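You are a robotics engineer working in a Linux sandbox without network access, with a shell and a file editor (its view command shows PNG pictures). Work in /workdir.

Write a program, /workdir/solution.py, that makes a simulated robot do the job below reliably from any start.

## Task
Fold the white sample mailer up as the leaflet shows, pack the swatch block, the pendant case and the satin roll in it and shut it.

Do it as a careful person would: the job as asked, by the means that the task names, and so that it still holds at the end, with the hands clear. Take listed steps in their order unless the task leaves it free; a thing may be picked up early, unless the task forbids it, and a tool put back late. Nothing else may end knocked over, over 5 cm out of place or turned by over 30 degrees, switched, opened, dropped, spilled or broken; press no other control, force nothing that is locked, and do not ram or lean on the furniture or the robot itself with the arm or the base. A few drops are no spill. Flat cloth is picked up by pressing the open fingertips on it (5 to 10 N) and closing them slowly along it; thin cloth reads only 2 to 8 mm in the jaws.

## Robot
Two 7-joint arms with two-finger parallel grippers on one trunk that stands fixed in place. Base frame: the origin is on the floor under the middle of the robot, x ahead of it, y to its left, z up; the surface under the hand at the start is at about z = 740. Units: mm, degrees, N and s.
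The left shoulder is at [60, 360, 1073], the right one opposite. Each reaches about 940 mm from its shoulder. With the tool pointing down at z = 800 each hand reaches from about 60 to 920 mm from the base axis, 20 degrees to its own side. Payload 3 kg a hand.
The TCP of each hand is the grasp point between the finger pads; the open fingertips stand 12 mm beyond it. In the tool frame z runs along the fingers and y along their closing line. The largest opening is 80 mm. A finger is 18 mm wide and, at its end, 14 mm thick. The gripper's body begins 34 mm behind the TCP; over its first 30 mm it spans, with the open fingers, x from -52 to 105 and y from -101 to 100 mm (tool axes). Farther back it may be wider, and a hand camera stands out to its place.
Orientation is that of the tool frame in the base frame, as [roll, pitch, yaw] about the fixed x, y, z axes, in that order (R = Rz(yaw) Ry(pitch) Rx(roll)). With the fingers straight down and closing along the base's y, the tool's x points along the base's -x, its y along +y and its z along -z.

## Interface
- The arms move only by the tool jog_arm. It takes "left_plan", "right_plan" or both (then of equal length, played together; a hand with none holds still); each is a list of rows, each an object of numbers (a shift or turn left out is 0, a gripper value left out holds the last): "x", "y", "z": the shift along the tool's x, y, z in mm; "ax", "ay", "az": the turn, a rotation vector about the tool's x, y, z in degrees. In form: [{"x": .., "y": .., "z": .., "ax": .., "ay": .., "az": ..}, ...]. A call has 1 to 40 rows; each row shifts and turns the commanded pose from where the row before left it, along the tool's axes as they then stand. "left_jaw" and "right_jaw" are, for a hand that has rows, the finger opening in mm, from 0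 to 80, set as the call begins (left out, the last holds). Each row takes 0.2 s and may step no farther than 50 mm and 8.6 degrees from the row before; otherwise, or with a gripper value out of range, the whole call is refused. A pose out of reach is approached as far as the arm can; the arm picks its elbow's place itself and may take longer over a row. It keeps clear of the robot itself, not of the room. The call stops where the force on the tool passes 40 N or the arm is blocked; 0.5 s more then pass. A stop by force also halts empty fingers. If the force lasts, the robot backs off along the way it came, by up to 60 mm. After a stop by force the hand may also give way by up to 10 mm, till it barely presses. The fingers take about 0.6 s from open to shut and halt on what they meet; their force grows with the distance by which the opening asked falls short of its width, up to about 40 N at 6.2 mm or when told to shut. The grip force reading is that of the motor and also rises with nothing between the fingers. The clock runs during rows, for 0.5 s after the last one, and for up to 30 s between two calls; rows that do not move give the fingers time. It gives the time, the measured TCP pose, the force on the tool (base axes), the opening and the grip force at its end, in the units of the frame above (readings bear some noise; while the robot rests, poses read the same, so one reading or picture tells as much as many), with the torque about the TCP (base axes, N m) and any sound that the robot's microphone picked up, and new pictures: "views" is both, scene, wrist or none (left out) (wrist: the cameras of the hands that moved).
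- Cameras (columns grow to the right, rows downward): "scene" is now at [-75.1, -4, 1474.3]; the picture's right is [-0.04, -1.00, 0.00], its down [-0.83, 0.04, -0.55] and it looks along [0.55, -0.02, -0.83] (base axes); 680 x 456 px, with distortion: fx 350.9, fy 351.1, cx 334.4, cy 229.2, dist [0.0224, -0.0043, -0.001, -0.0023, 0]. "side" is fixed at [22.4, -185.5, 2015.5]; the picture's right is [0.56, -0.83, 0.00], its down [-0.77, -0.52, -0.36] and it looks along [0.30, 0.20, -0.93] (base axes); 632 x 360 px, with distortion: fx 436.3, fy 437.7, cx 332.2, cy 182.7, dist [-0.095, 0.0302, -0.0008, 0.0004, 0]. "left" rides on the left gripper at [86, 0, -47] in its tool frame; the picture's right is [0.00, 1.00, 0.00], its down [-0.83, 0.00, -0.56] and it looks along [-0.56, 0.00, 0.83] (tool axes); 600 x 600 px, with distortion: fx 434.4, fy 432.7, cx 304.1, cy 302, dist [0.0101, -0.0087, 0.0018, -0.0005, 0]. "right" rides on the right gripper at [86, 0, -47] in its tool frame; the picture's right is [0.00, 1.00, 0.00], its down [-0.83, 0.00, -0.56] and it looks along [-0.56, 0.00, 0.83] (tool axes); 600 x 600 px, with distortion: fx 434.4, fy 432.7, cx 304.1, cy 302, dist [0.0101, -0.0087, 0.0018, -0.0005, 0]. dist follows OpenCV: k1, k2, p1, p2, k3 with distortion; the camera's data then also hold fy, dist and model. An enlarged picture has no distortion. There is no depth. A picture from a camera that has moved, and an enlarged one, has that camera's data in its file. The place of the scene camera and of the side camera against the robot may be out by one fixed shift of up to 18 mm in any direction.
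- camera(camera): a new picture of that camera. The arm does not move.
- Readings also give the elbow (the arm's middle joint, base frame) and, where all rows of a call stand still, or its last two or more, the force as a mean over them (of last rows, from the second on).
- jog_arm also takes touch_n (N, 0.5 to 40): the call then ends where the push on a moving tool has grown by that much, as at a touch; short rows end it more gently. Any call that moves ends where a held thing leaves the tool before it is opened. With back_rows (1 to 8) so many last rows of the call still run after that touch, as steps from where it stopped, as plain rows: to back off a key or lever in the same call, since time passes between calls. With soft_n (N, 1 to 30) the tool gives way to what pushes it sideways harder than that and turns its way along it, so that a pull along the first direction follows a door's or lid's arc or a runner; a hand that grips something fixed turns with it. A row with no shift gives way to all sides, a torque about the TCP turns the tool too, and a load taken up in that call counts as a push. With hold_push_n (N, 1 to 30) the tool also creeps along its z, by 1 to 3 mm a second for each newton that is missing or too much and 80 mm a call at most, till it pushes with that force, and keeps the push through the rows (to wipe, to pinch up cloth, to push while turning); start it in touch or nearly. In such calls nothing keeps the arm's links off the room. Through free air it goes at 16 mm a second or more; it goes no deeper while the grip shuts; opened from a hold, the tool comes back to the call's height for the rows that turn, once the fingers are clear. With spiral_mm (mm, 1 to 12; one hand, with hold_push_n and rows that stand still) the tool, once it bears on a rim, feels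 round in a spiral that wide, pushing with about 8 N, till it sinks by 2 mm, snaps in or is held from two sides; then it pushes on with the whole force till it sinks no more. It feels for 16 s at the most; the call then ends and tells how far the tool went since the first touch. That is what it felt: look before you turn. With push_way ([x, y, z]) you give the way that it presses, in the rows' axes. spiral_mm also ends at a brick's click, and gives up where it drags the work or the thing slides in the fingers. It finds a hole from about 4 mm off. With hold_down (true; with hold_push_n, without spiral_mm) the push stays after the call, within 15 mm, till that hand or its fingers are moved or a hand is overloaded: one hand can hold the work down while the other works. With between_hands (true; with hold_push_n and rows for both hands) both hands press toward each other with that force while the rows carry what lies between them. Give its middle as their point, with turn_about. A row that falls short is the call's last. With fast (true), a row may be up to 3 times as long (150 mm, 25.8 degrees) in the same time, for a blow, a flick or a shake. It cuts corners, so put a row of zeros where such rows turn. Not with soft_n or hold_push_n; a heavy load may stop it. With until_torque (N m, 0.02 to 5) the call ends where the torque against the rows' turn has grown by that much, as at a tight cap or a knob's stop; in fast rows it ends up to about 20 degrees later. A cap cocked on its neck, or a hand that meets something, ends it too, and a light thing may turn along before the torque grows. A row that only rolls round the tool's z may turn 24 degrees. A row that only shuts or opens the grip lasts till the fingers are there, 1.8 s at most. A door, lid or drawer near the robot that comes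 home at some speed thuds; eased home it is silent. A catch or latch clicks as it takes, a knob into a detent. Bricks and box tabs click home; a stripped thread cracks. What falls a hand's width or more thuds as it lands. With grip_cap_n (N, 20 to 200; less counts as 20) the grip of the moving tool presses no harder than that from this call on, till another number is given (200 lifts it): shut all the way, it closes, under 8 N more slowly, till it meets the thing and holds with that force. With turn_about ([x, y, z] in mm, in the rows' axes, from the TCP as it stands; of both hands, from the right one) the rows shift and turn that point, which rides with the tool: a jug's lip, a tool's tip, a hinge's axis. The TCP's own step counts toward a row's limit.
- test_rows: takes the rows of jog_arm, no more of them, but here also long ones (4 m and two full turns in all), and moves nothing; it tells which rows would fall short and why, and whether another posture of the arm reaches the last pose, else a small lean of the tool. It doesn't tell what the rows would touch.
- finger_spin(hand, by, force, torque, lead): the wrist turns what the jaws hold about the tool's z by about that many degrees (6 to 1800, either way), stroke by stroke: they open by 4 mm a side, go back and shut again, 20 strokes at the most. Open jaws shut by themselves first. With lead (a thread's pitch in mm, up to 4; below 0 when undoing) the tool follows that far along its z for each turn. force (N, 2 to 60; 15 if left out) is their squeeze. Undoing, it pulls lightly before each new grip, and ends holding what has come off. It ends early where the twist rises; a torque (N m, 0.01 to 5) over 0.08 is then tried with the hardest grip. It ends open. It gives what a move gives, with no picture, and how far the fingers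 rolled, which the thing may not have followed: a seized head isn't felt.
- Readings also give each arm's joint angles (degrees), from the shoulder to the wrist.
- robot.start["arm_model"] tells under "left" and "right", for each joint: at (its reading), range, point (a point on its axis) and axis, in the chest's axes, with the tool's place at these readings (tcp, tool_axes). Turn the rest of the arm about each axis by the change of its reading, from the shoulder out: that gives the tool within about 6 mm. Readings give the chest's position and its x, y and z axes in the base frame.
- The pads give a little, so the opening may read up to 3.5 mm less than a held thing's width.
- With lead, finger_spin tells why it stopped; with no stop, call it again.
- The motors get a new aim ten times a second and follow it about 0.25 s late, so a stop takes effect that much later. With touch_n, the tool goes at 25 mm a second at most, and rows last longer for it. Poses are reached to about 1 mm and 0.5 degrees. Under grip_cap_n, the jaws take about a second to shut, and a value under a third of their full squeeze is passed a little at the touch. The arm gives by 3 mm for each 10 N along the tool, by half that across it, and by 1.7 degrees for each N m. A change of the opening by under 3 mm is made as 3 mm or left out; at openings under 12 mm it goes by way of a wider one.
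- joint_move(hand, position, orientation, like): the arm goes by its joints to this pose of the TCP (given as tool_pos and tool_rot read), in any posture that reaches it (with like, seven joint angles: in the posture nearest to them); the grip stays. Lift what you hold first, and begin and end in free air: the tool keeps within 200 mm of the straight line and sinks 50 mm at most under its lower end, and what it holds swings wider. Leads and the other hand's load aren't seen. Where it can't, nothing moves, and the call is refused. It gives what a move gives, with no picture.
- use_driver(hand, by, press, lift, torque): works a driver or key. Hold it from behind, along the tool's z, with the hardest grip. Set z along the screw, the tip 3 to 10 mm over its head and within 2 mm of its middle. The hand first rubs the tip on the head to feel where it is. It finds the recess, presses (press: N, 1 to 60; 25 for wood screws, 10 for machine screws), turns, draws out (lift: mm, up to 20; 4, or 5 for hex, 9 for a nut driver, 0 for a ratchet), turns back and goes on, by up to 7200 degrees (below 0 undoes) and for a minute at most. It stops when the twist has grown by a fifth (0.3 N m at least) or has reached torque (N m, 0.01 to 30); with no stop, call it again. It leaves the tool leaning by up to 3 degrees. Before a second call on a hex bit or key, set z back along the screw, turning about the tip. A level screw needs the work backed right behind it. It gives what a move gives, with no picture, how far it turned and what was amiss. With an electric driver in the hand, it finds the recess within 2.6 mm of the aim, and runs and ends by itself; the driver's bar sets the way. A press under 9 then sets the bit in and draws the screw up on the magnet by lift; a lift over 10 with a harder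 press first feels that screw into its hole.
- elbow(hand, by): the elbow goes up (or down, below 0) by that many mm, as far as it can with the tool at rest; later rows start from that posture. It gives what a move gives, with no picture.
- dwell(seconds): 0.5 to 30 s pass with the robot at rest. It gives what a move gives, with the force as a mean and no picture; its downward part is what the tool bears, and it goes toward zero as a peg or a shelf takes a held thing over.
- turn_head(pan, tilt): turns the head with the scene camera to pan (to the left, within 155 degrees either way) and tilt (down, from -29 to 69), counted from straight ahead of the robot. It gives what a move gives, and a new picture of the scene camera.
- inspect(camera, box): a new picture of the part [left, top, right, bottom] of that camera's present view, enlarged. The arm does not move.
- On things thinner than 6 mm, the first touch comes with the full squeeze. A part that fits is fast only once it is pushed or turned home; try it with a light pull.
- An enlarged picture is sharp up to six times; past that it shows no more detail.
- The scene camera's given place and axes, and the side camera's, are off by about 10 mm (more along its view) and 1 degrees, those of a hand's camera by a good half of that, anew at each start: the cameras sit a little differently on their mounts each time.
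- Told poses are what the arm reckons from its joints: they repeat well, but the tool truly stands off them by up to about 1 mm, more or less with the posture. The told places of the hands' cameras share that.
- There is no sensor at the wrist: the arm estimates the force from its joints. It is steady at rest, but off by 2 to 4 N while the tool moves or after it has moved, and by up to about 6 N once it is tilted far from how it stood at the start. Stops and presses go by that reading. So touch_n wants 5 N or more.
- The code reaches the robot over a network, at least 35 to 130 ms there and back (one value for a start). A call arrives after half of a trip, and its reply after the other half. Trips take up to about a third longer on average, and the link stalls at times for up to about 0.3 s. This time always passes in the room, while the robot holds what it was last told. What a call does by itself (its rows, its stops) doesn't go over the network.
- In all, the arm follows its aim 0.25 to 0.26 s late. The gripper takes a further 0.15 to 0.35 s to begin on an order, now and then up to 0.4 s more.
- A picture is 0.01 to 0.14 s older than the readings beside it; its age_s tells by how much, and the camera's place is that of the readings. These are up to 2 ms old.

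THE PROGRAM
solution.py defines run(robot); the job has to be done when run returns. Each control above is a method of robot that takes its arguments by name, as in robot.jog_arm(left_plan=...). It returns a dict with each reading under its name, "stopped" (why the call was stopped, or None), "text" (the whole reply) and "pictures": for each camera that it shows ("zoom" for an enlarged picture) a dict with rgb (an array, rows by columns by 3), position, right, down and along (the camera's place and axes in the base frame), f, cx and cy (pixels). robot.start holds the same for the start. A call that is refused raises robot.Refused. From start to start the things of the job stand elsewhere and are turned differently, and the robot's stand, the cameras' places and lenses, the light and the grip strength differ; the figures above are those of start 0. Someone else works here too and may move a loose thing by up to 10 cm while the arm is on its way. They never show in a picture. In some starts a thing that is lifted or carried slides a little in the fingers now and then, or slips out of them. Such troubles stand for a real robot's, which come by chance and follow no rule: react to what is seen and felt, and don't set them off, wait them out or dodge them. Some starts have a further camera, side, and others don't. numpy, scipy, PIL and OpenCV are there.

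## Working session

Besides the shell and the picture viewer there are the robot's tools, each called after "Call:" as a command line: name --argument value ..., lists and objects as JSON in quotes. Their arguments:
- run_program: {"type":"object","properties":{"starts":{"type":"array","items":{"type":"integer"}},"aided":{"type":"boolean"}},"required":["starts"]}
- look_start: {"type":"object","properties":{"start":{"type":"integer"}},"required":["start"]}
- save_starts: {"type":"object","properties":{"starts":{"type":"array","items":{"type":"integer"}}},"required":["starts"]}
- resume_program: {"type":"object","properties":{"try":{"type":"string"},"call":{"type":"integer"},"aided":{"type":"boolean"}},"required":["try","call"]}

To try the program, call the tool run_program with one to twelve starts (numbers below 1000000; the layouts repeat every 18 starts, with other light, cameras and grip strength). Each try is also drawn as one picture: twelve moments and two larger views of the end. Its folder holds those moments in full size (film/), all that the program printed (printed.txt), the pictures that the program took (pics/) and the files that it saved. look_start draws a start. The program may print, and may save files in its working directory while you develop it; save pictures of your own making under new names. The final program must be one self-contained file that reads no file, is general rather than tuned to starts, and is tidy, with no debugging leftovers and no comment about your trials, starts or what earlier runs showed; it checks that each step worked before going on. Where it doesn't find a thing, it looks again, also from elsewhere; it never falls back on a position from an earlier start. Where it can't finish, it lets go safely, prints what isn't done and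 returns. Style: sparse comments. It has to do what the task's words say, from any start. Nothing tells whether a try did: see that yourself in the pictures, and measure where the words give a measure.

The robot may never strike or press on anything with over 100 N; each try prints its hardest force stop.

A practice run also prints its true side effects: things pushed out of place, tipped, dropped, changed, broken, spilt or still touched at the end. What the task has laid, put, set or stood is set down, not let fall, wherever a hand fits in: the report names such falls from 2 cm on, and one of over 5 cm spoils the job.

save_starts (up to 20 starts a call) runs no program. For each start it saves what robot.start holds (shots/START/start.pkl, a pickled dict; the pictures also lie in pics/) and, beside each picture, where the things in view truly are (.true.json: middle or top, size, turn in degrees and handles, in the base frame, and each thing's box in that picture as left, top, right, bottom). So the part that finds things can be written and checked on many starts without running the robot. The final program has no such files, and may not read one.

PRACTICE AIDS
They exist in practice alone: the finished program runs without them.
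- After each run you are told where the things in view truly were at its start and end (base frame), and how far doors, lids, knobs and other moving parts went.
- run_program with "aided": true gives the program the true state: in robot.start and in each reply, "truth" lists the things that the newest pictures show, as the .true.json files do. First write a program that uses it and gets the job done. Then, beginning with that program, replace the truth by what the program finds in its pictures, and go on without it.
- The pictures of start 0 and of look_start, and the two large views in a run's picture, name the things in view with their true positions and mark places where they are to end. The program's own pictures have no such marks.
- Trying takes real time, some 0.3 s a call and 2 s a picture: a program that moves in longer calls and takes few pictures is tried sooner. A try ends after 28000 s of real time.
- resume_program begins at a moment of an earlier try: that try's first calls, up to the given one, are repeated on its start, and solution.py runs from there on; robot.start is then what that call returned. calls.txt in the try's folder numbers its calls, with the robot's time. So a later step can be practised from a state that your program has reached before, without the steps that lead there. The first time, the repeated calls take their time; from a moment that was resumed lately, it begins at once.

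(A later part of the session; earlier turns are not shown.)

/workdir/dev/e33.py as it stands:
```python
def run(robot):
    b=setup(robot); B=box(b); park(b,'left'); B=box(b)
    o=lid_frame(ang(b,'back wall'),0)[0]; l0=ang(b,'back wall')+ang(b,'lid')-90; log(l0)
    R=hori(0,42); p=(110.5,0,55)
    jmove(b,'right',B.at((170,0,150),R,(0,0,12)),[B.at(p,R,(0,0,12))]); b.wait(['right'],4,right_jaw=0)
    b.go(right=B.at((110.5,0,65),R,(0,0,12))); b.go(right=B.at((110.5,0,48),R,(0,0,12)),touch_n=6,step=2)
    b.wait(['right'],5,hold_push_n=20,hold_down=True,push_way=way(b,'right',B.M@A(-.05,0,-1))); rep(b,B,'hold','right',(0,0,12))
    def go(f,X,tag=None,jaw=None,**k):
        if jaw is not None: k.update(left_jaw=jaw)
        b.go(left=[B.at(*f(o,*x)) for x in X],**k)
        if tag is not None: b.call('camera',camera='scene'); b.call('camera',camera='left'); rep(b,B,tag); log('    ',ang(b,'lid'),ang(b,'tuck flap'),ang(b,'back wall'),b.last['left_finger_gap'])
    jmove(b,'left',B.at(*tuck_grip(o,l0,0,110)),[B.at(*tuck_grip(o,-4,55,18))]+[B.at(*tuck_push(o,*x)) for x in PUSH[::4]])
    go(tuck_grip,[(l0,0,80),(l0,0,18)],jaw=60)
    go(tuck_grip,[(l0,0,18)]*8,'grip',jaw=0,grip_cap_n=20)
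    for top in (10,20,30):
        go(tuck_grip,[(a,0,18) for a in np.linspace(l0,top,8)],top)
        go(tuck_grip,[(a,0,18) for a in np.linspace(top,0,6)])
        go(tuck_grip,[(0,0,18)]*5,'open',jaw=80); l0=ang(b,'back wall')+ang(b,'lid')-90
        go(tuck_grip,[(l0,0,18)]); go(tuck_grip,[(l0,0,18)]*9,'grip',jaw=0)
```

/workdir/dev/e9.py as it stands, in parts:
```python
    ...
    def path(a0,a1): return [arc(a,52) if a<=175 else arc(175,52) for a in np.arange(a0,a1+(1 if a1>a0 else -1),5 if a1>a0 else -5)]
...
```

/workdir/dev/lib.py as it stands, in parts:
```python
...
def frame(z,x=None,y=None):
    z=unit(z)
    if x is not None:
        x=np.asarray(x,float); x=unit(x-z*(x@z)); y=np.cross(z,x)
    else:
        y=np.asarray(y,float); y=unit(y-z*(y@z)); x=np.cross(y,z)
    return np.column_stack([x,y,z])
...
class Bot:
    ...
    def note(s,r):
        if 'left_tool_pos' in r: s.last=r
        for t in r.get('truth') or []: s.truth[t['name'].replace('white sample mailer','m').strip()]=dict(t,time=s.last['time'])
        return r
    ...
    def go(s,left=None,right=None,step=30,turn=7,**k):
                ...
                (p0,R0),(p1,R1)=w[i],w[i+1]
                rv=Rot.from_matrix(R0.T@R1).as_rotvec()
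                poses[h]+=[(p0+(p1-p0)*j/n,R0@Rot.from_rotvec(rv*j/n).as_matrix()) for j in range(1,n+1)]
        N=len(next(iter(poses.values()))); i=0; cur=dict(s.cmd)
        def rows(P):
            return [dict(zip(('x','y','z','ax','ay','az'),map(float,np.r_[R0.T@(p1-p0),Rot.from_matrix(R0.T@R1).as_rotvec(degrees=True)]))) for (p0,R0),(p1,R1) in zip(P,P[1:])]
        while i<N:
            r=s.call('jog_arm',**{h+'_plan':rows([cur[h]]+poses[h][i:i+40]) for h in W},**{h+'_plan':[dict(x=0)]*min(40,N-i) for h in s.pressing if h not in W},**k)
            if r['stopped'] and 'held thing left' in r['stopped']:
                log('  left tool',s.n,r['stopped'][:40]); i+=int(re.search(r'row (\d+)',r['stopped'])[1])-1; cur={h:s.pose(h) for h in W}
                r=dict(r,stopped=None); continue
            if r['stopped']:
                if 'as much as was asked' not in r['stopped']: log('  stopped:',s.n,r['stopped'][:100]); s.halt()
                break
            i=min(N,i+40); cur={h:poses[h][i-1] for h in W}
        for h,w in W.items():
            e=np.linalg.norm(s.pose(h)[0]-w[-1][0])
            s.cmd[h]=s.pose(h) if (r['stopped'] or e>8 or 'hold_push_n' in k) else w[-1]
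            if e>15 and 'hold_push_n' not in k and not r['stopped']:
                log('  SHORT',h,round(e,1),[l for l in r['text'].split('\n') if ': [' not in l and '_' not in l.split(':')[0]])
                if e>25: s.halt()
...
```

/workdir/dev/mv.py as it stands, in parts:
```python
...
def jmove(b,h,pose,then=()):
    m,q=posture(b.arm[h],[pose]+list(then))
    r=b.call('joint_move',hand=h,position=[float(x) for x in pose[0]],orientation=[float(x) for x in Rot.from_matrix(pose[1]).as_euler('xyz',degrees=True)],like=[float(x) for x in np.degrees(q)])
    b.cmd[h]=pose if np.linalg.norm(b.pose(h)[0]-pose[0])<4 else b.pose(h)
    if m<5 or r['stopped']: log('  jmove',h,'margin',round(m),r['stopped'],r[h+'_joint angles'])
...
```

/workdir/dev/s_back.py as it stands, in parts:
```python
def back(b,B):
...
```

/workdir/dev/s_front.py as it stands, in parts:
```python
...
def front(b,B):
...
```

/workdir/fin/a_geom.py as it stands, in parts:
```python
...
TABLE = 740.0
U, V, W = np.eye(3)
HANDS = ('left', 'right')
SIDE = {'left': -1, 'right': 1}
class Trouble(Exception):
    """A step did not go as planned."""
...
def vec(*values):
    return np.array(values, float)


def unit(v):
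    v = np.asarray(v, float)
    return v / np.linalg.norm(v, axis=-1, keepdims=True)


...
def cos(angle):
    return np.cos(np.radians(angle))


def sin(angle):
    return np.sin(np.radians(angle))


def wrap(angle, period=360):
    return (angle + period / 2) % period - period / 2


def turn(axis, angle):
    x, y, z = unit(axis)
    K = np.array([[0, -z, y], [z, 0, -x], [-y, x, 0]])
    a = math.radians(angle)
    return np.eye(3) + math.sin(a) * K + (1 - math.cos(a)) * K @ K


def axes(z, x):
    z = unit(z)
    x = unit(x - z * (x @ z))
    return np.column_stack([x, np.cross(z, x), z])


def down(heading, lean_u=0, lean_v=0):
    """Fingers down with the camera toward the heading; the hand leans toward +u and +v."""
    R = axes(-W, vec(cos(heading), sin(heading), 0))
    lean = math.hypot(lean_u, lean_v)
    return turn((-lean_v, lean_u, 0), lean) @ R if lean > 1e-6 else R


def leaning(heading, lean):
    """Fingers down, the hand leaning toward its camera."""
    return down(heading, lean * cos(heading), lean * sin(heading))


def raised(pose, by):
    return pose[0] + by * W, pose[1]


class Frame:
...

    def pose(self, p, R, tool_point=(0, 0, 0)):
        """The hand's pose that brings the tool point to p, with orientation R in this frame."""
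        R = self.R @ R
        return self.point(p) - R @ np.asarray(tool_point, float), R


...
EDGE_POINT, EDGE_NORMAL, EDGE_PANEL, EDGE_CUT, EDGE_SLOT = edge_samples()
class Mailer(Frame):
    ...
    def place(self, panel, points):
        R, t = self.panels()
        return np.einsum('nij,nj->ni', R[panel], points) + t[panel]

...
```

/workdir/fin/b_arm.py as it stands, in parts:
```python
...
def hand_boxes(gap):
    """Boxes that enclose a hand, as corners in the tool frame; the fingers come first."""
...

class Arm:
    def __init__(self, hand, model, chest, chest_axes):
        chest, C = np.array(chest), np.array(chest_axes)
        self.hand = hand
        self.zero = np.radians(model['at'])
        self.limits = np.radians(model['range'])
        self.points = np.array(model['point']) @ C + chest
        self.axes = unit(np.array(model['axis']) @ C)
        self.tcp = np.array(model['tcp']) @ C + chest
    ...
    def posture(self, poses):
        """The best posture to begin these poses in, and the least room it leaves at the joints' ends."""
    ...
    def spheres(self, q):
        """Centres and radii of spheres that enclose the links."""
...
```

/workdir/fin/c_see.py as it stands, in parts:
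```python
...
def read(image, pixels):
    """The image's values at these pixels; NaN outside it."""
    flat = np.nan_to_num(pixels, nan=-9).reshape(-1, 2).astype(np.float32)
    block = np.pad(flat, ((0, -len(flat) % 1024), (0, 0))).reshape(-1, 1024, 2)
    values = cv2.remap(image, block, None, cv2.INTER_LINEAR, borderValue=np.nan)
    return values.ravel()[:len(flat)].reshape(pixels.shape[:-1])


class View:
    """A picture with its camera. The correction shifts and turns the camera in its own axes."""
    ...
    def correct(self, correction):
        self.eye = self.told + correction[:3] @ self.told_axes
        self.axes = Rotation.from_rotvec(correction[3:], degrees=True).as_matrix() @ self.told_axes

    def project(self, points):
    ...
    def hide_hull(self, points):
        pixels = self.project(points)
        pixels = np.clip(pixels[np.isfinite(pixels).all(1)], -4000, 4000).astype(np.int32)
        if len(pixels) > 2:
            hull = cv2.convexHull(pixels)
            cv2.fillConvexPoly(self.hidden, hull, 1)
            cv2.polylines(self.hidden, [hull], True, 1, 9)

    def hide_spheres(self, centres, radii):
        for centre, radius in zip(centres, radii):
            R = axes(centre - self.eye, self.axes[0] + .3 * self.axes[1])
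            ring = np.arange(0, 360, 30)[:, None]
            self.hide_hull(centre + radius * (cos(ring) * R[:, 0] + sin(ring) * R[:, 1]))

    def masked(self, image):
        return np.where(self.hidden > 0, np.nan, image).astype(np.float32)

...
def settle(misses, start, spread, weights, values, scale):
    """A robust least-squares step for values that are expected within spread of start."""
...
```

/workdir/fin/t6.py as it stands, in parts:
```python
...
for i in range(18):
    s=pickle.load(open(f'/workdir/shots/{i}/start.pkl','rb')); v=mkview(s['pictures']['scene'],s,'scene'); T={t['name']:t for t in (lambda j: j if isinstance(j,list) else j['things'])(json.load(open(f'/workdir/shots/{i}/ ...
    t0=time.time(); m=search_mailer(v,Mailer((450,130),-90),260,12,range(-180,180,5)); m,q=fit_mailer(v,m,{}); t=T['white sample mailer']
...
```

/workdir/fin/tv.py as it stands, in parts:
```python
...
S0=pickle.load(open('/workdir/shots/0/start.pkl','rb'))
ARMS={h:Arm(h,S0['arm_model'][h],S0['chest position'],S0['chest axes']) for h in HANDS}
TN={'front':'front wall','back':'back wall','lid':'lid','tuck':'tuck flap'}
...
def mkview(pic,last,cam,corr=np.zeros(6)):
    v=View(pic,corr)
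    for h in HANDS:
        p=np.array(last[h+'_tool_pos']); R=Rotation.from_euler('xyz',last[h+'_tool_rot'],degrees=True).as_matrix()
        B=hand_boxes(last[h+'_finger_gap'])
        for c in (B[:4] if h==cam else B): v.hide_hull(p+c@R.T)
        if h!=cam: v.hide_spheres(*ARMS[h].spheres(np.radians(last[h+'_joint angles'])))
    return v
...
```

View /workdir/pics/a.png

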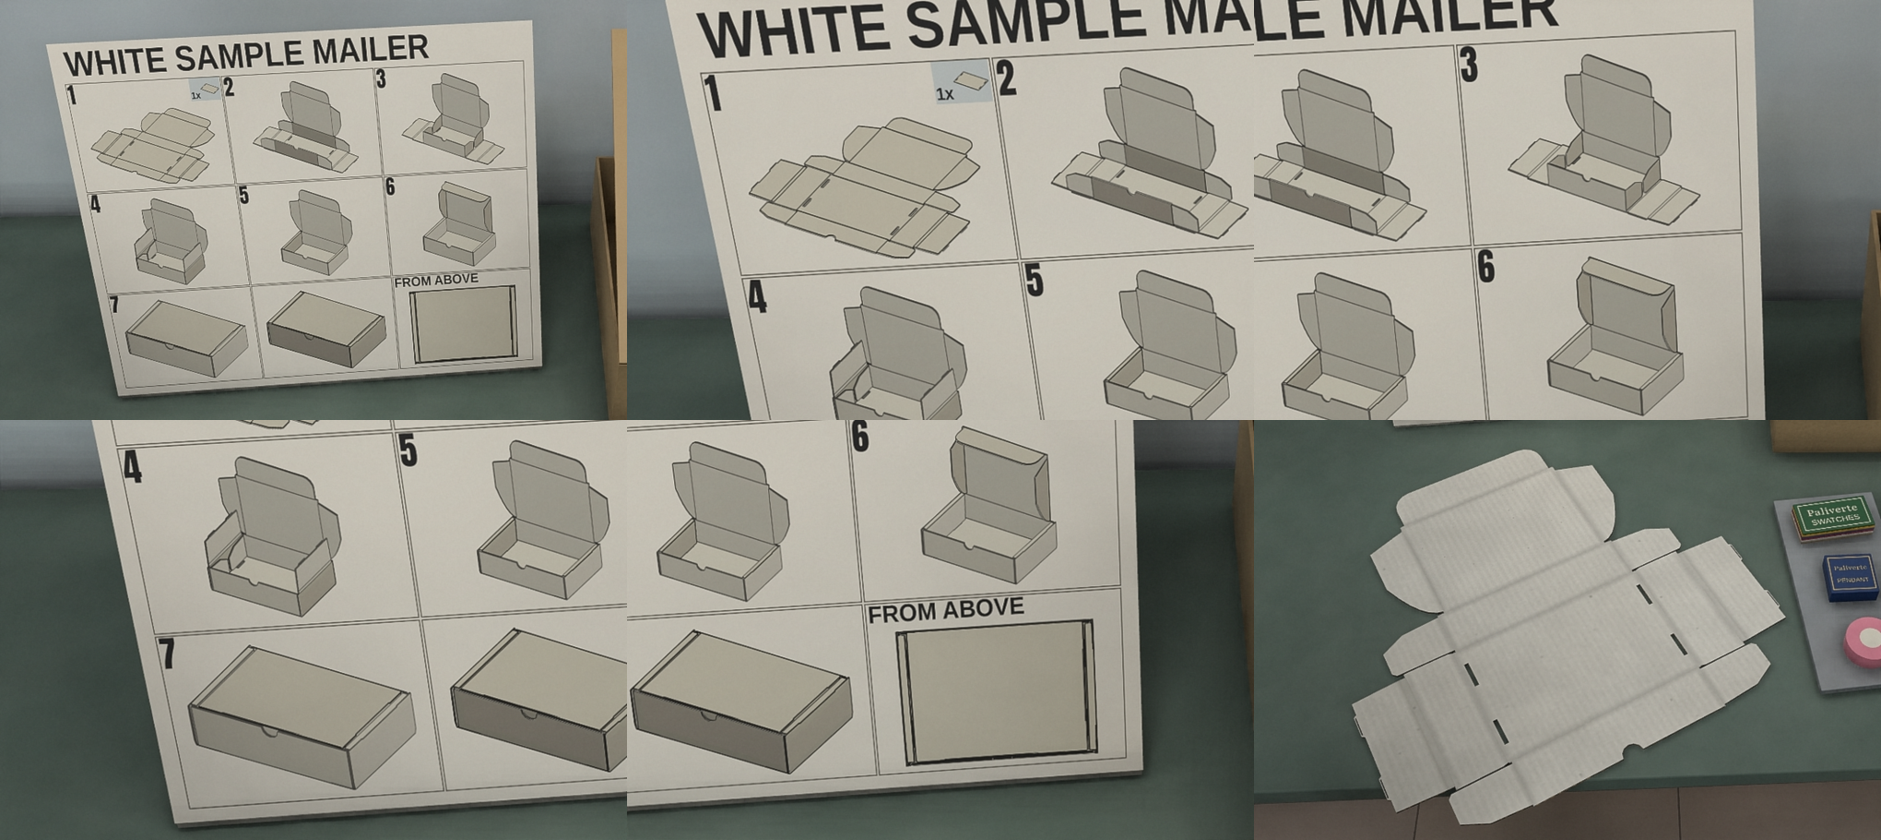

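```bash
cd /workdir/fin
python3 - <<'E'
import re
s=open('a_geom.py').read()
s=s.replace("""U, V, W = np.eye(3)
HANDS""","""SAFE = TABLE + 300
U, V, W = np.eye(3)
TIP = (0, 0, 12)
CAMERA = (86, 0, -47)
HANDS""")
s=s.replace('''def raised(pose, by):''','''def mirrored(side, heading, lean_out=0, lean_v=0):
    """Like down for the right side of the mailer, and its mirror image for the left."""
    return down(heading if side > 0 else 180 - heading, side * lean_out, lean_v)


def raised(pose, by):''')
s=s.replace('''    def pose(self, p, R, tool_point=(0, 0, 0)):
        """The hand's pose that brings the tool point to p, with orientation R in this frame."""
        R = self.R @ R
        return self.point(p) - R @ np.asarray(tool_point, float), R
''','''    def pose(self, p, R, tool_point=TIP):
        """The hand's pose that brings the tool point to p, with orientation R in this frame."""
        R = self.R @ R
        return self.point(p) - R @ np.asarray(tool_point, float), R

    def poser(self, R, tool_point=TIP):
        return lambda u, v, w: self.pose((u, v, w), R, tool_point)

    def bearing(self, p):
        u, v, _ = self.local(p)
        return math.degrees(math.atan2(v, u))
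''')
open('a_geom.py','w').write(s)
s=open('b_arm.py').read()
s=s.replace('''class Arm:''','''def clearance(pose, gap, points):
    local = (points - pose[0]) @ pose[1]
    return min(np.linalg.norm(local - np.clip(local, box.min(0), box.max(0)), axis=1).min()
               for box in hand_boxes(gap))


class Arm:''')
open('b_arm.py','w').write(s)
s=open('c_see.py').read()
s=s.rstrip()+'''


def align(view, seen, blank):
    """The correction that makes a camera see the blank where it is known to lie."""
    def misses(values):
        view.correct(values)
        return (view.project(blank.place(EDGE_PANEL, EDGE_POINT)) - pixels).ravel()

    pixels = view.project(seen.place(EDGE_PANEL, EDGE_POINT))
    start = values = np.zeros(6)
    for _ in range(2):
        values = settle(misses, start, [10, 10, 10, 1, 1, 1], np.full(pixels.size, .05), values, 50)
    return values


'''
open('c_see.py','w').write(s)
E
cat > e_rig.py <<'E'
# ---------------------------------------------------------------- moving

def rotation_between(a, b):
    return Rotation.from_matrix(a[1].T @ b[1]).as_rotvec(degrees=True)


def row_between(a, b):
    values = np.r_[(b[0] - a[0]) @ a[1], rotation_between(a, b)].round(4)
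    return dict(zip(('x', 'y', 'z', 'ax', 'ay', 'az'), values.tolist()))


def between(a, b, share):
    return (a[0] + share * (b[0] - a[0]),
            a[1] @ Rotation.from_rotvec(share * rotation_between(a, b), degrees=True).as_matrix())


def subdivide(paths, step, twist):
    """Cuts equally long lists of poses into short rows that keep in time with each other."""
    tracks = [[] for _ in paths]
    for legs in zip(*[zip(path, path[1:]) for path in paths]):
        size = max(max(math.dist(a[0], b[0]) / step, np.linalg.norm(rotation_between(a, b)) / twist) for a, b in legs)
        count = max(1, math.ceil(size - 1e-6))
        for track, (a, b) in zip(tracks, legs):
            track += [between(a, b, k / count) for k in range(1, count + 1)]
    return tracks


class Hand:
    """One arm. A pose is the position and the orientation matrix of its TCP."""

    def __init__(self, rig, name):
        self.rig, self.name, self.side = rig, name, SIDE[name]
        self.arm = Arm(name, rig.now['arm_model'][name], rig.now['chest position'], rig.now['chest axes'])
        self.home = vec(380, 560 if name == 'left' else -380, SAFE + 60), down(180)
        self.aim = self.pose

    @property
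    def pose(self):
        return (vec(*self.rig.now[self.name + '_tool_pos']),
                Rotation.from_euler('xyz', self.rig.now[self.name + '_tool_rot'], degrees=True).as_matrix())

    @property
    def gap(self):
        return self.rig.now[self.name + '_finger_gap']

    def tip(self, frame, tool_point=TIP):
        p, R = self.pose
        return frame.local(p + R @ tool_point)

    def reaches(self, *poses):
        return self.arm.posture(poses)[0] > 4

    def go(self, *poses, **options):
        return self.rig.move({self: poses}, **options)

    def slide(self, shift, rows, **options):
        p, R = self.aim
        return self.go(*[(p + shift * k / rows, R) for k in range(1, rows + 1)], **options)

    def stay(self, rows, **options):
        return self.go(*[self.aim] * rows, **options)

    def jaws(self, gap, cap=200):
        """Sets the opening and waits till the fingers rest."""
        self.stay(4, jaw=gap, grip_cap_n=cap)
        before = gap
        for _ in range(4):
            if abs(self.gap - before) < .7:
                break
            before = self.gap
            self.stay(1)
        return self.gap

    def feel(self, pose):
        """Lowers the hand onto a hard surface near the pose; tells how much higher that lies."""
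        self.go(raised(pose, 7))
        for depth in (3, 6, 9):
            self.go(raised(pose, -depth), step=3)
            height = self.pose[0][2] - pose[0][2]
            if height + depth > 1.6:
                return height
        raise Trouble('nothing is under the fingertip')

    def keep_pressing(self, force, way, rows=7):
        self.stay(rows, hold_push_n=force, hold_down=True, push_way=(unit(way) @ self.aim[1]).tolist())

    def pin(self, pose, force, drag=np.zeros(3)):
        """Pins the card to the table, and keeps pressing while the other hand works."""
        self.go(raised(pose, 10))
        self.go(raised(pose, 2), step=4)
        self.keep_pressing(force, drag - W - .33 * unit((pose[0] - self.arm.shoulder) * (1, 1, 0)))

    def lift(self, by, step=15):
        self.aim = self.pose
        self.go(raised(self.aim, by), step=step)

    def travel(self, pose, then=()):
        """Goes to the pose from above, in a posture that also suits the poses to come."""
        if self.aim[0][2] < SAFE - 5:
            self.go(raised(self.aim, SAFE - self.aim[0][2]), step=45, slack=60)
        high = raised(pose, max(0, SAFE - pose[0][2]))
        roomy = vec(450, -250 * self.side, high[0][2]), high[1]
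        for share in (0, .25, .5, .75):
            via = between(high, roomy, share)
            if self.swing_to(via, self.arm.posture([via, pose, *then])[1]):
                if math.dist(self.aim[0], pose[0]) > 1:
                    self.go(high, pose, step=45)
                return
        raise Trouble(f'the {self.name} arm finds no way')

    def swing_to(self, pose, posture):
        angles = Rotation.from_matrix(pose[1]).as_euler('xyz', degrees=True)
        try:
            stop = self.rig.call('joint_move', hand=self.name, position=pose[0].tolist(),
                                 orientation=angles.tolist(), like=np.degrees(posture).tolist())['stopped']
        except Trouble:
            return False
        self.aim = pose if not stop and math.dist(self.pose[0], pose[0]) < 4 else self.pose
        if stop:
            raise Trouble(stop)
        return True

    def park(self):
        if math.dist(self.aim[0], self.home[0]) > 10:
            self.travel(self.home)

    def view_from(self, frame, target, bearing=None, tilt=15, distance=430, swing=0):
        """A picture of the target from about that bearing, or from nearer to the arm's own side."""
        own = frame.bearing(self.arm.shoulder)
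        wanted = own if bearing is None else bearing
        for share, flatter, scale in ((0, 0, 1), (0, 10, 1), (.3, 10, .95), (.5, 15, .9), (.5, -10, 1), (1, 20, .85)):
            heading, slope = wanted + share * wrap(own - wanted), tilt + flatter
            level = vec(cos(heading), sin(heading), 0)
            S = turn(level, swing * (1 - share))
            eye = target + scale * distance * S @ (sin(slope) * level + cos(slope) * W)
            pose = frame.pose(eye, S @ leaning(heading, slope - 27), CAMERA)
            if self.reaches(pose, raised(pose, max(0, SAFE - pose[0][2]))):
                break
        self.travel(pose)
        return self.rig.view(self.name)


class Rig:
    """The robot, its newest readings, and the corrections found for its cameras."""

    def __init__(self, robot):
        self.robot, self.now, self.clicks = robot, robot.start, 0
        self.left, self.right = self.hands = [Hand(self, name) for name in HANDS]
        self.corrections = {}

    def call(self, name, **arguments):
        try:
            reply = getattr(self.robot, name)(**arguments)
        except self.robot.Refused as refusal:
            raise Trouble(f'{name} was refused: {refusal}') from None
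        if 'left_tool_pos' in reply:
            self.now = reply
        self.clicks += str(reply.get('heard')).count('click')
        return reply

    def move(self, paths, step=30, twist=7, jaw=None, carrying=False, slack=15, **options):
        """Takes hands together along their lists of poses. True if a touch ended the move."""
        tracks = subdivide([[hand.aim, *path] for hand, path in paths.items()], step, twist)
        pressing, done = 'hold_push_n' in options, 0
        while done < len(tracks[0]):
            for hand, track in zip(paths, tracks):
                poses = [hand.aim] + track[done:done + 40]
                options[hand.name + '_plan'] = [row_between(a, b) for a, b in zip(poses, poses[1:])]
                if jaw is not None:
                    options[hand.name + '_jaw'] = float(jaw)
            stop = self.call('jog_arm', **options)['stopped']
            short = 0
            for hand, track in zip(paths, tracks):
                goal = track[done:done + 40][-1]
                miss = math.dist(hand.pose[0], goal[0])
                hand.aim, short = hand.pose if stop or pressing or miss > 8 else goal, max(short, miss)
            if not stop:
                if short > slack and not pressing:
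                    raise Trouble('a place is out of reach')
                done += 40
            elif 'as much as was asked' in stop:
                return True
            elif 'held thing left' in stop and not carrying:
                done += int(re.search(r'row (\d+)', stop)[1]) - 1
            else:
                raise Trouble(stop)
        return False

    def park(self):
        for hand in self.hands:
            hand.park()

    def view(self, camera):
        """A new picture, with the robot's own parts masked."""
        picture = self.call('camera', camera=camera)['pictures'][camera]
        view = View(picture, self.corrections.get(camera, np.zeros(6)))
        for hand in self.hands:
            (p, R), boxes = hand.pose, hand_boxes(hand.gap)
            for box in boxes[:4] if hand.name == camera else boxes:
                view.hide_hull(p + box @ R.T)
            if hand.name != camera:
                view.hide_spheres(*hand.arm.spheres(np.radians(self.now[hand.name + '_joint angles'])))
        return view


E
cat > f_fold.py <<'E'
# ---------------------------------------------------------------- folding the walls

def pin_for_front(left, right, box):
    """The right hand goes down first, as it has to pass under the left arm."""
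    at = box.poser(down(0, 0, 1), (0, -14, 12))
    hold = box.pose((-25, 15, 3), leaning(-90, -35), (-6, 0, 12))
    right.jaws(0)
    right.travel(at(100, -150, 150), [at(40, -130, 0), at(40, -30, 10)])
    right.go(at(40, -135, 30 if box.folds['front'] < 20 else 70))
    left.jaws(80)
    left.travel(raised(hold, 200), [hold])
    left.pin(hold, 25, drag=box.R @ vec(0, -.3, 0))


def fold_front(left, right, box):
    """Scoops the front wall off the table and bends it well past upright, as it springs back."""
    u, nail = 40, (0, -14, 12)
    at = box.poser(down(0, 0, 1), nail)

    def arc(angle, radius, lean):
        return box.pose((u, -71.5 - radius * cos(angle), floor + radius * sin(angle)),
                        down(0, np.clip((angle - 45) * .3, 0, 12), lean), nail)

    floor = .4 + (right.feel(at(u, -117, 3)) if box.folds['front'] < 20 else 2)
    right.go(at(u, -117, floor + 7), at(u, -129, floor + 7), at(u, -129, floor))
    right.go(at(u, -120, floor), step=3)
    radius = -75.5 - right.tip(box, nail)[1]
    right.go(arc(0, radius, 1), step=3)
    right.go(*[arc(a, radius, 1) for a in range(4, 46, 4)])
    right.go(*[arc(a, 52 - a / 10, (45 - a) / 4) for a in range(50, 91, 8)],
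             *[arc(a, 43.5, -12) for a in range(98, 131, 8)])
    left.lift(30)
    left.go(box.pose((-100, 150, 200), leaning(-90, -35), (-6, 0, 12)), step=45)
    right.go(box.pose((u, -39, 10), down(0, 12, -8), nail), step=2, touch_n=14)
    _, v, w = right.tip(box, nail)
    reached = math.degrees(math.atan2(w - floor, -71.5 - v))
    right.go(*[arc(a, 43.5, -10) for a in np.arange(reached - 4, 66, -6)], arc(66, 80, -10))


def pin_for_back(right, box):
    at = box.poser(leaning(-90, 25), (6, 0, 12))
    right.jaws(0)
    right.travel(at(-20, -44, 123), [at(-20, -44, 3)])
    right.go(at(-20, -25, 80), at(-20, -32, 20))
    right.pin(at(-20, -44, 3), 22, drag=box.R @ vec(0, .2, 0))


def fold_back(left, right, box):
    """Lifts the lid and the back wall as one, then bends the wall past upright by itself."""
    scoop = box.poser(down(180, 0, -1), (0, -14, 12))
    edge, floor = (-9, 0, 12), 0

    def at(v, w, lean):
        return box.pose((0, v, floor + w), leaning(90, lean), edge)

    def arc(angle, radius, lean, under=0):
        return at(71.5 + radius * cos(angle) - under * sin(lean), radius * sin(angle) - under * cos(lean), lean)

    def swing(angle, radius):
        return scoop(0, 71.5 + radius * cos(angle), floor + radius * sin(angle))

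    left.jaws(0)
    left.travel(scoop(0, 318, 150), [scoop(0, 318, 0), arc(70, 120, 50), arc(88, 43, 42), arc(138, 43, 10)])
    left.go(scoop(0, 300, 30))
    floor = .4 + left.feel(scoop(0, 300, 3))
    left.go(scoop(0, 300, floor + 7), scoop(0, 316, floor + 7), scoop(0, 316, floor))
    left.go(swing(0, 236), step=3)
    # A first lift leaves the lid off the table, so that the fingers can get under it.
    left.go(*[swing(a, 236 - .16 * a) for a in range(2, 31, 2)])
    left.go(*[swing(a, 239 - .26 * a) for a in range(28, 9, -3)])
    left.go(scoop(0, 314, floor + 40), step=3)
    left.go(scoop(0, 330, 45), at(335, 40, 18), at(325, 8, 18))
    left.go(arc(6, 236, 18, 17), step=8)
    left.go(*[arc(a, 236 - .12 * a, min(58, 6 + 2 * a), 17) for a in range(8, 31, 2)])
    left.go(arc(40, 213, 66), arc(50, 211, 70), arc(60, 208, 74), arc(71, 205, 76), step=12)
    left.go(arc(70, 165, 76), arc(69, 120, 64), arc(70, 80, 55), step=10)
    left.go(at(106, 74, 40), at(113, 68, 25), at(112, 45, 25), step=10)
    left.go(at(108, 31, 25), at(95, 35, 34), arc(68, 42, 37), arc(80, 42, 39), arc(95, 42, 36), arc(110, 42, 30),
            arc(118, 41.5, 25), arc(124, 39.5, 22), step=8)
    left.go(*[arc(a, 40, 22 - .4 * (a - 124)) for a in range(126, 150, 2)], touch_n=10)
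    _, v, w = left.tip(box, edge)
    reached = math.degrees(math.atan2(w - floor, v - 71.5))
    left.go(*[arc(a, 41, min(42, 14 + .6 * (140 - a))) for a in np.arange(reached - 4, 68, -4)],
            at(150, 50, 42), at(220, 150, 20))
    away = box.poser(leaning(-90, 25), (6, 0, 12))
    right.lift(14)
    right.go(away(-20, -32, 20), away(-20, -25, 80), away(-20, -60, 120))


# ---------------------------------------------------------------- ears and sides

def on_ear(side, end, wall, angle, along, behind):
    """A point behind an ear of the front (end -1) or back (end 1) wall, at mid height."""
    inward = along * sin(angle) - behind * cos(angle)
    return vec(side * (104.7 + along * cos(angle) + behind * sin(angle)),
               end * (71.5 + 30 * cos(wall) - inward * sin(wall)), 1.5 + 30 * sin(wall) + inward * cos(wall))


def back_ear_path(side, box):
    """Ways to get behind the ear, to sweep it round and to leave it, with one of the open fingers."""
    wall, finger, corner = box.folds['back'], (0, side * 54, 12), (-9, side * 54, 12)

    def early(angle):
        lean = np.interp(angle, (0, 45, 90), (25, 18, 12))
        R = mirrored(side, -angle, lean * cos(angle) + angle / 18, -lean * sin(angle))
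        return box.pose(on_ear(side, 1, wall, angle, 56, 2), R, finger)

    def late(angle, shift=0):
        R = mirrored(side, -90, 5, -np.interp(angle, (90, 150), (12, 18)))
        return box.pose(on_ear(side, 1, wall, angle, 50, 1.5) + shift, R, corner)

    start = on_ear(side, 1, wall, 0, 56, 16)
    return ([box.pose(start + (side * u, 0, w), mirrored(side, 0, 25), finger) for u, w in ((55, 40), (55, 0), (0, 0))],
            [early(a) for a in range(0, 91, 15)] + [late(a) for a in np.linspace(100, 172, 8)],
            [late(a) for a in (*np.linspace(164, 80, 12), 62)] + [late(62, vec(side * 15, 0, 55))])


def front_ear_path(side, box):
    wall = box.folds['front']
    R = mirrored(side, -90, 5, np.clip((90 - wall) * .45, 0, 8))

    def arc(angle, slack=0, shift=0):
        behind = 9 * abs(cos(angle)) + 7 * abs(sin(angle)) + 1.5 + slack
        point = on_ear(side, -1, wall, angle, np.interp(angle, (130, 170), (50, 46)), behind)
        return box.pose(point + shift, R, (0, side * 47, 12))

    return ([arc(0, 16, vec(side * u, 0, w)) for u, w in ((20, 60), (20, 0), (0, 0))],
            [arc(a) for a in np.linspace(0, 172, 15)],
            [arc(a) for a in (*np.linspace(164, 80, 12), 66)] + [arc(66, 0, vec(side * 15, 0, 55))])


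def fold_ears(hand, paths):
    hand.jaws(80)
    approach, sweep, _ = paths[0]
    hand.travel(raised(approach[0], 60), approach + sweep[::2])
    for approach, sweep, retreat in paths:
        hand.go(*approach)
        hand.go(*sweep, step=10)
        hand.go(*retreat, step=8)


def pin_side(hand, box):
    at = box.poser(mirrored(hand.side, -90, 8))
    hand.jaws(0)
    hand.travel(at(hand.side * 150, 0, 130), [at(hand.side * 135, 0, 3)])
    hand.go(at(hand.side * 135, 0, 80))
    hand.pin(at(hand.side * 135, 0, 3), 20)


def unpin_side(hand, box):
    hand.lift(14)
    hand.go(box.pose((hand.side * 190, 0, 110), mirrored(hand.side, -90, 8)))


def pin_ears(left, box):
    """Presses both left ears down, which holds the front and back walls upright."""
    at = box.poser(down(180, 0, 3))
    left.jaws(80)
    left.travel(at(-170, 0, 130), [at(-94, 0, 48)])
    left.go(at(-106, 5, 95), at(-106, 12, 70))
    left.go(at(-106, 12, 52), step=2, touch_n=5)
    left.slide(box.R @ vec(0, -16, 0), 8, hold_push_n=12)
    for gap in range(73, 37, -7):
        left.slide(box.R @ vec(2, .5, 0), 5, jaw=gap, hold_push_n=22)
    left.stay(5, hold_push_n=22, hold_down=True)


def unpin_ears(left, box):
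    at = box.poser(down(180))
    left.lift(12)
    left.go(at(-100, -5, 70), at(-110, -30, 90), at(-190, -30, 120))


def roll_side(hand, box):
    """Scoops a side up and rolls it over the ears, ending astride it. Gives the table's felt height."""
    side, floor = hand.side, 0
    v = 0 if side > 0 else 8

    def at(u, w, lean=-1, across=14):
        return box.pose((side * u, v, floor + w), mirrored(side, -90, lean), (0, side * across, 12))

    def arc(angle, radius, lean=-1, across=14, hinge=.4):
        return at(108 + radius * cos(angle), hinge + radius * sin(angle), lean, across)

    hand.jaws(0)
    hand.travel(at(200, 120), [at(228, 0), at(99, 13, 0, 5)])
    hand.go(at(200, 90), at(230, 30))
    floor = hand.feel(at(228, 0))
    hand.go(at(228, 7), at(226, 7), at(226, .4))
    hand.go(at(217.5, .4), step=3)
    # A first lift leaves the edge off the table, so that the fingertip can get under it.
    hand.go(*[at(u, w) for u, w in ((216.8, 3), (215.5, 8), (213, 16), (208.5, 27), (203, 38))])
    hand.go(*[at(u, w) for u, w in ((206, 33), (209, 28), (212, 23), (215, 19), (218, 16), (221, 14), (226, 13), (226, .6))])
    hand.go(at(217, .6), *[arc(a, r) for a, r in ((3, 107.5), (8, 106), (15, 104), (22, 102.5), (30, 101.5), (38, 101))])
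    hand.go(*[arc(a, 101) for a in range(44, 77, 8)])
    hand.stay(5, jaw=56)
    hand.go(*[arc(a, 101, .3 * (a - 76), 42) for a in (94, 100)])
    hand.go(*[arc(a, 50, 8, 42, 54.5) for a in range(118, 151, 8)])
    hand.go(*[arc(a, 50, 10, 42, 54.5) for a in range(158, 183, 8)])
    hand.go(at(74, 43, 10, 28), step=5)
    for gap, u, w, lean in ((44, 75, 34, 7), (35, 77, 22, 3), (28, 83, 16, 1), (22, 87.8, 17, 0), (18, 91.8, 18.5, 0),
                            (14, 95.8, 19.5, 0)):
        hand.go(*[at(u, w, lean, gap / 2)] * 3, jaw=gap)
    hand.go(*[at(100, 19.5, 0, 4.75)] * 4, jaw=6)
    return floor


def seat_side(hand, box, floor):
    """Pinches the double wall and presses it down with the palm till its tabs are in their slots."""
    clicks = hand.rig.clicks
    for _ in range(3):
        hand.stay(8, jaw=6, hold_push_n=22)
        hand.stay(8, jaw=10.5, hold_push_n=25)
        if hand.rig.clicks >= clicks + 2 or hand.tip(box)[2] - floor < 10.4:
            return True
    return False


def clamp_side(hand, box):
    """Takes the double wall near the front, out of the other hand's way, and holds the box by it."""
    at, u = box.poser(mirrored(hand.side, -90)), hand.side * 104.5
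    hand.stay(2, jaw=26)
    hand.lift(14)
    hand.go(at(u, 0, 16))
    hand.go(at(u, -52, 16), at(u, -52, 11))
    hand.stay(3, hold_push_n=8)
    hand.stay(6, jaw=0, grip_cap_n=20)
    hand.stay(5, hold_push_n=18, hold_down=True)


def release_side(hand):
    hand.aim = hand.pose
    hand.jaws(30)
    hand.lift(90, step=45)


# ---------------------------------------------------------------- the lid

LID, TUCK = 139.2, 46.5


def lid_hinge(box):
    return vec(0, 71.5 + 52.8 * cos(box.folds['back']), 1.5 + 52.8 * sin(box.folds['back']))


def lid_lean(box):
    """The lid's lean from upright toward the front."""
    return box.folds['back'] + box.folds['lid'] - 90


def lid_axes(lean):
    """Along a panel that leans so far, and out of its inner face."""
    return vec(0, -sin(lean), cos(lean)), vec(0, -cos(lean), -sin(lean))


def fold_wings(rig, box):
    """Both hands work as mirror images, so that their pushes on the light box cancel."""
    along, inner = lid_axes(lid_lean(box))

    def pose(side, u, ahead, angle, up, tool_point):
        out = side * U * cos(angle) + inner * sin(angle)
        return box.pose(lid_hinge(box) + side * u * U + ahead * inner + up * along,
                        axes(-cos(28) * out - sin(28) * along, along), tool_point)

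    def grip(side, angle, depth):
        return pose(side, 97.3 + depth * cos(angle), depth * sin(angle), angle, 100, TIP)

    def push(side, u, ahead, gap):
        return pose(side, u, ahead - gap / 2, 0, 106, (9, 0, 12))

    def go(kind, *rows, **options):
        rig.move({hand: [kind(hand.side, *row) for row in rows] for hand in rig.hands}, **options)

    for hand in rig.hands[::-1]:
        s = hand.side
        hand.jaws(50)
        hand.travel(raised(grip(s, 0, 100), 40), [grip(s, 0, 22), grip(s, 55, 22), push(s, 72, 4, 6)])
    go(grip, (0, 90), (0, 22))
    go(grip, *[(0, 22)] * 8, jaw=0, grip_cap_n=20)
    if not all(1.5 < hand.gap < 5 for hand in rig.hands):
        raise Trouble('a wing is not between the fingers')
    go(grip, *[(a, 22) for a in range(5, 56, 5)])
    go(grip, *[(a, 22) for a in (50, 45, 40, 35, 30, 30, 30)])
    go(grip, *[(30, 22)] * 3, jaw=36)
    go(grip, (30, 62))
    # The front finger rolls the wing round, then the jaws press it flat on the lid.
    go(push, (152, 15, 36), (137, 15, 36))
    go(push, (132, 18, 36), (127, 24, 36), (120, 29.5, 36), (110, 33, 36), (99, 33.5, 36), (90, 32.5, 36), step=6)
    go(push, (90, 28, 30), (90, 28, 30), (82, 27.5, 30), jaw=30, step=4)
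    go(push, (82, 20, 22), (82, 20, 22), (70, 19.5, 22), jaw=22, step=4)
    go(push, (70, 10, 12), (70, 10, 12), *[(70, 3, 5)] * 6, jaw=0, step=4)
    go(push, *[(70, 10, 12)] * 4, jaw=12)
    go(push, (70, 20, 22), (70, 20, 22), (82, 20, 22), jaw=22, step=4)
    go(push, (82, 28, 30), (82, 28, 30), (90, 28, 30), (100, 28, 30), (112, 28, 30), jaw=30, step=3)
    go(push, (190, 28, 30))


def pin_box(right, box):
    at = box.poser(leaning(0, 42))
    right.jaws(0)
    right.travel(at(170, 0, 150), [at(110.5, 0, 55)])
    right.go(at(110.5, 0, 65))
    right.go(at(110.5, 0, 48), step=2, touch_n=6)
    right.keep_pressing(20, box.R @ vec(-.05, 0, -1), rows=5)
    if abs(right.tip(box)[2] - 53) > 7:
        raise Trouble('the side wall is not under the fingertips')


def unpin_box(right, box):
    right.lift(14)
    right.go(box.pose((170, 0, 130), leaning(0, 42)))


def on_lid(box, lean, along=LID):
    return lid_hinge(box) + 35 * U + along * lid_axes(lean)[0]


def bend_tuck(left, box):
    """Takes the tuck flap, stands the lid upright by it, and starts the flap's crease."""
    lean, bend = lid_lean(box), box.folds['tuck']

    def grip(lean, bend, depth=18):
        along = lid_axes(lean + bend)[0]
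        return box.pose(on_lid(box, lean) + depth * along, axes(-along, -U))

    def sweep(start, end):
        count = int(np.abs(np.subtract(end, start)).max() / 4) + 2
        left.go(*[grip(*row) for row in np.linspace(start, end, count)])

    left.jaws(60)
    left.travel(grip(lean, bend, 110), [grip(lean, bend), grip(15, 0), grip(-4, 55)])
    left.go(grip(lean, bend, 80), grip(lean, bend))
    if not 1.5 < left.jaws(0, cap=20) < 5:
        raise Trouble('the tuck flap is not between the fingers')
    beyond = -.8 * lean
    sweep((lean, bend), (beyond, bend))
    sweep((beyond, bend), (-4, bend))
    sweep((-4, bend), (-4, 55))
    sweep((-4, 55), (0, 27))
    left.jaws(46)
    left.go(grip(0, 27, 62))


def shut_lid(left, box):
    """Two fingers astride the tuck's crease keep it bent while the lid comes down."""
    gap = 46

    def on_end(lean, bend, above=0):
        along, inner = lid_axes(lean + bend)
        return box.pose(on_lid(box, lean) + TUCK * along - 1.5 * sin(bend) * inner + above * W,
                        down(180, 0, 15), (0, -gap / 2 - 7, 12))

    def astride(lean, bend, depth):
        along, inner = lid_axes(lean + bend)
        slant = math.degrees(math.asin((depth * sin(bend) + 1.5 - 1.5 * cos(bend)) / gap))
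        return box.pose(on_lid(box, lean) + depth * along - 1.5 * inner,
                        down(180, 0, 90 - lean - slant), (0, -gap / 2, 12))

    def on_top(lean, slant, above=0):
        return box.pose(on_lid(box, lean, 95) - (1.5 + above) * lid_axes(lean)[1],
                        down(180, 0, 90 - lean - slant), (0, gap / 2, 12))

    left.go(on_end(0, 27, 20), on_end(0, 27, 3))
    left.go(on_end(0, 27), on_end(2, 38), on_end(5, 50), on_end(8, 61), on_end(12, 72), step=8)
    left.go(*[astride(*row) for row in ((17, 82, 38), (22, 90, 36), (28, 94, 33), (35, 98, 31), (42, 101, 28),
                                        (50, 103, 26), (57, 105, 24), (65, 106, 23), (71, 106, 22), (76, 106, 22))], step=8)
    left.go(on_top(77, 20), on_top(78, 10), on_top(80, 2), step=5)
    left.go(on_top(86, 2), on_top(92, 2), step=4)
    left.go(on_top(90, 2), on_top(90, 2, 30), on_top(90, 2, 100))


E
```

```text
(no output)
```

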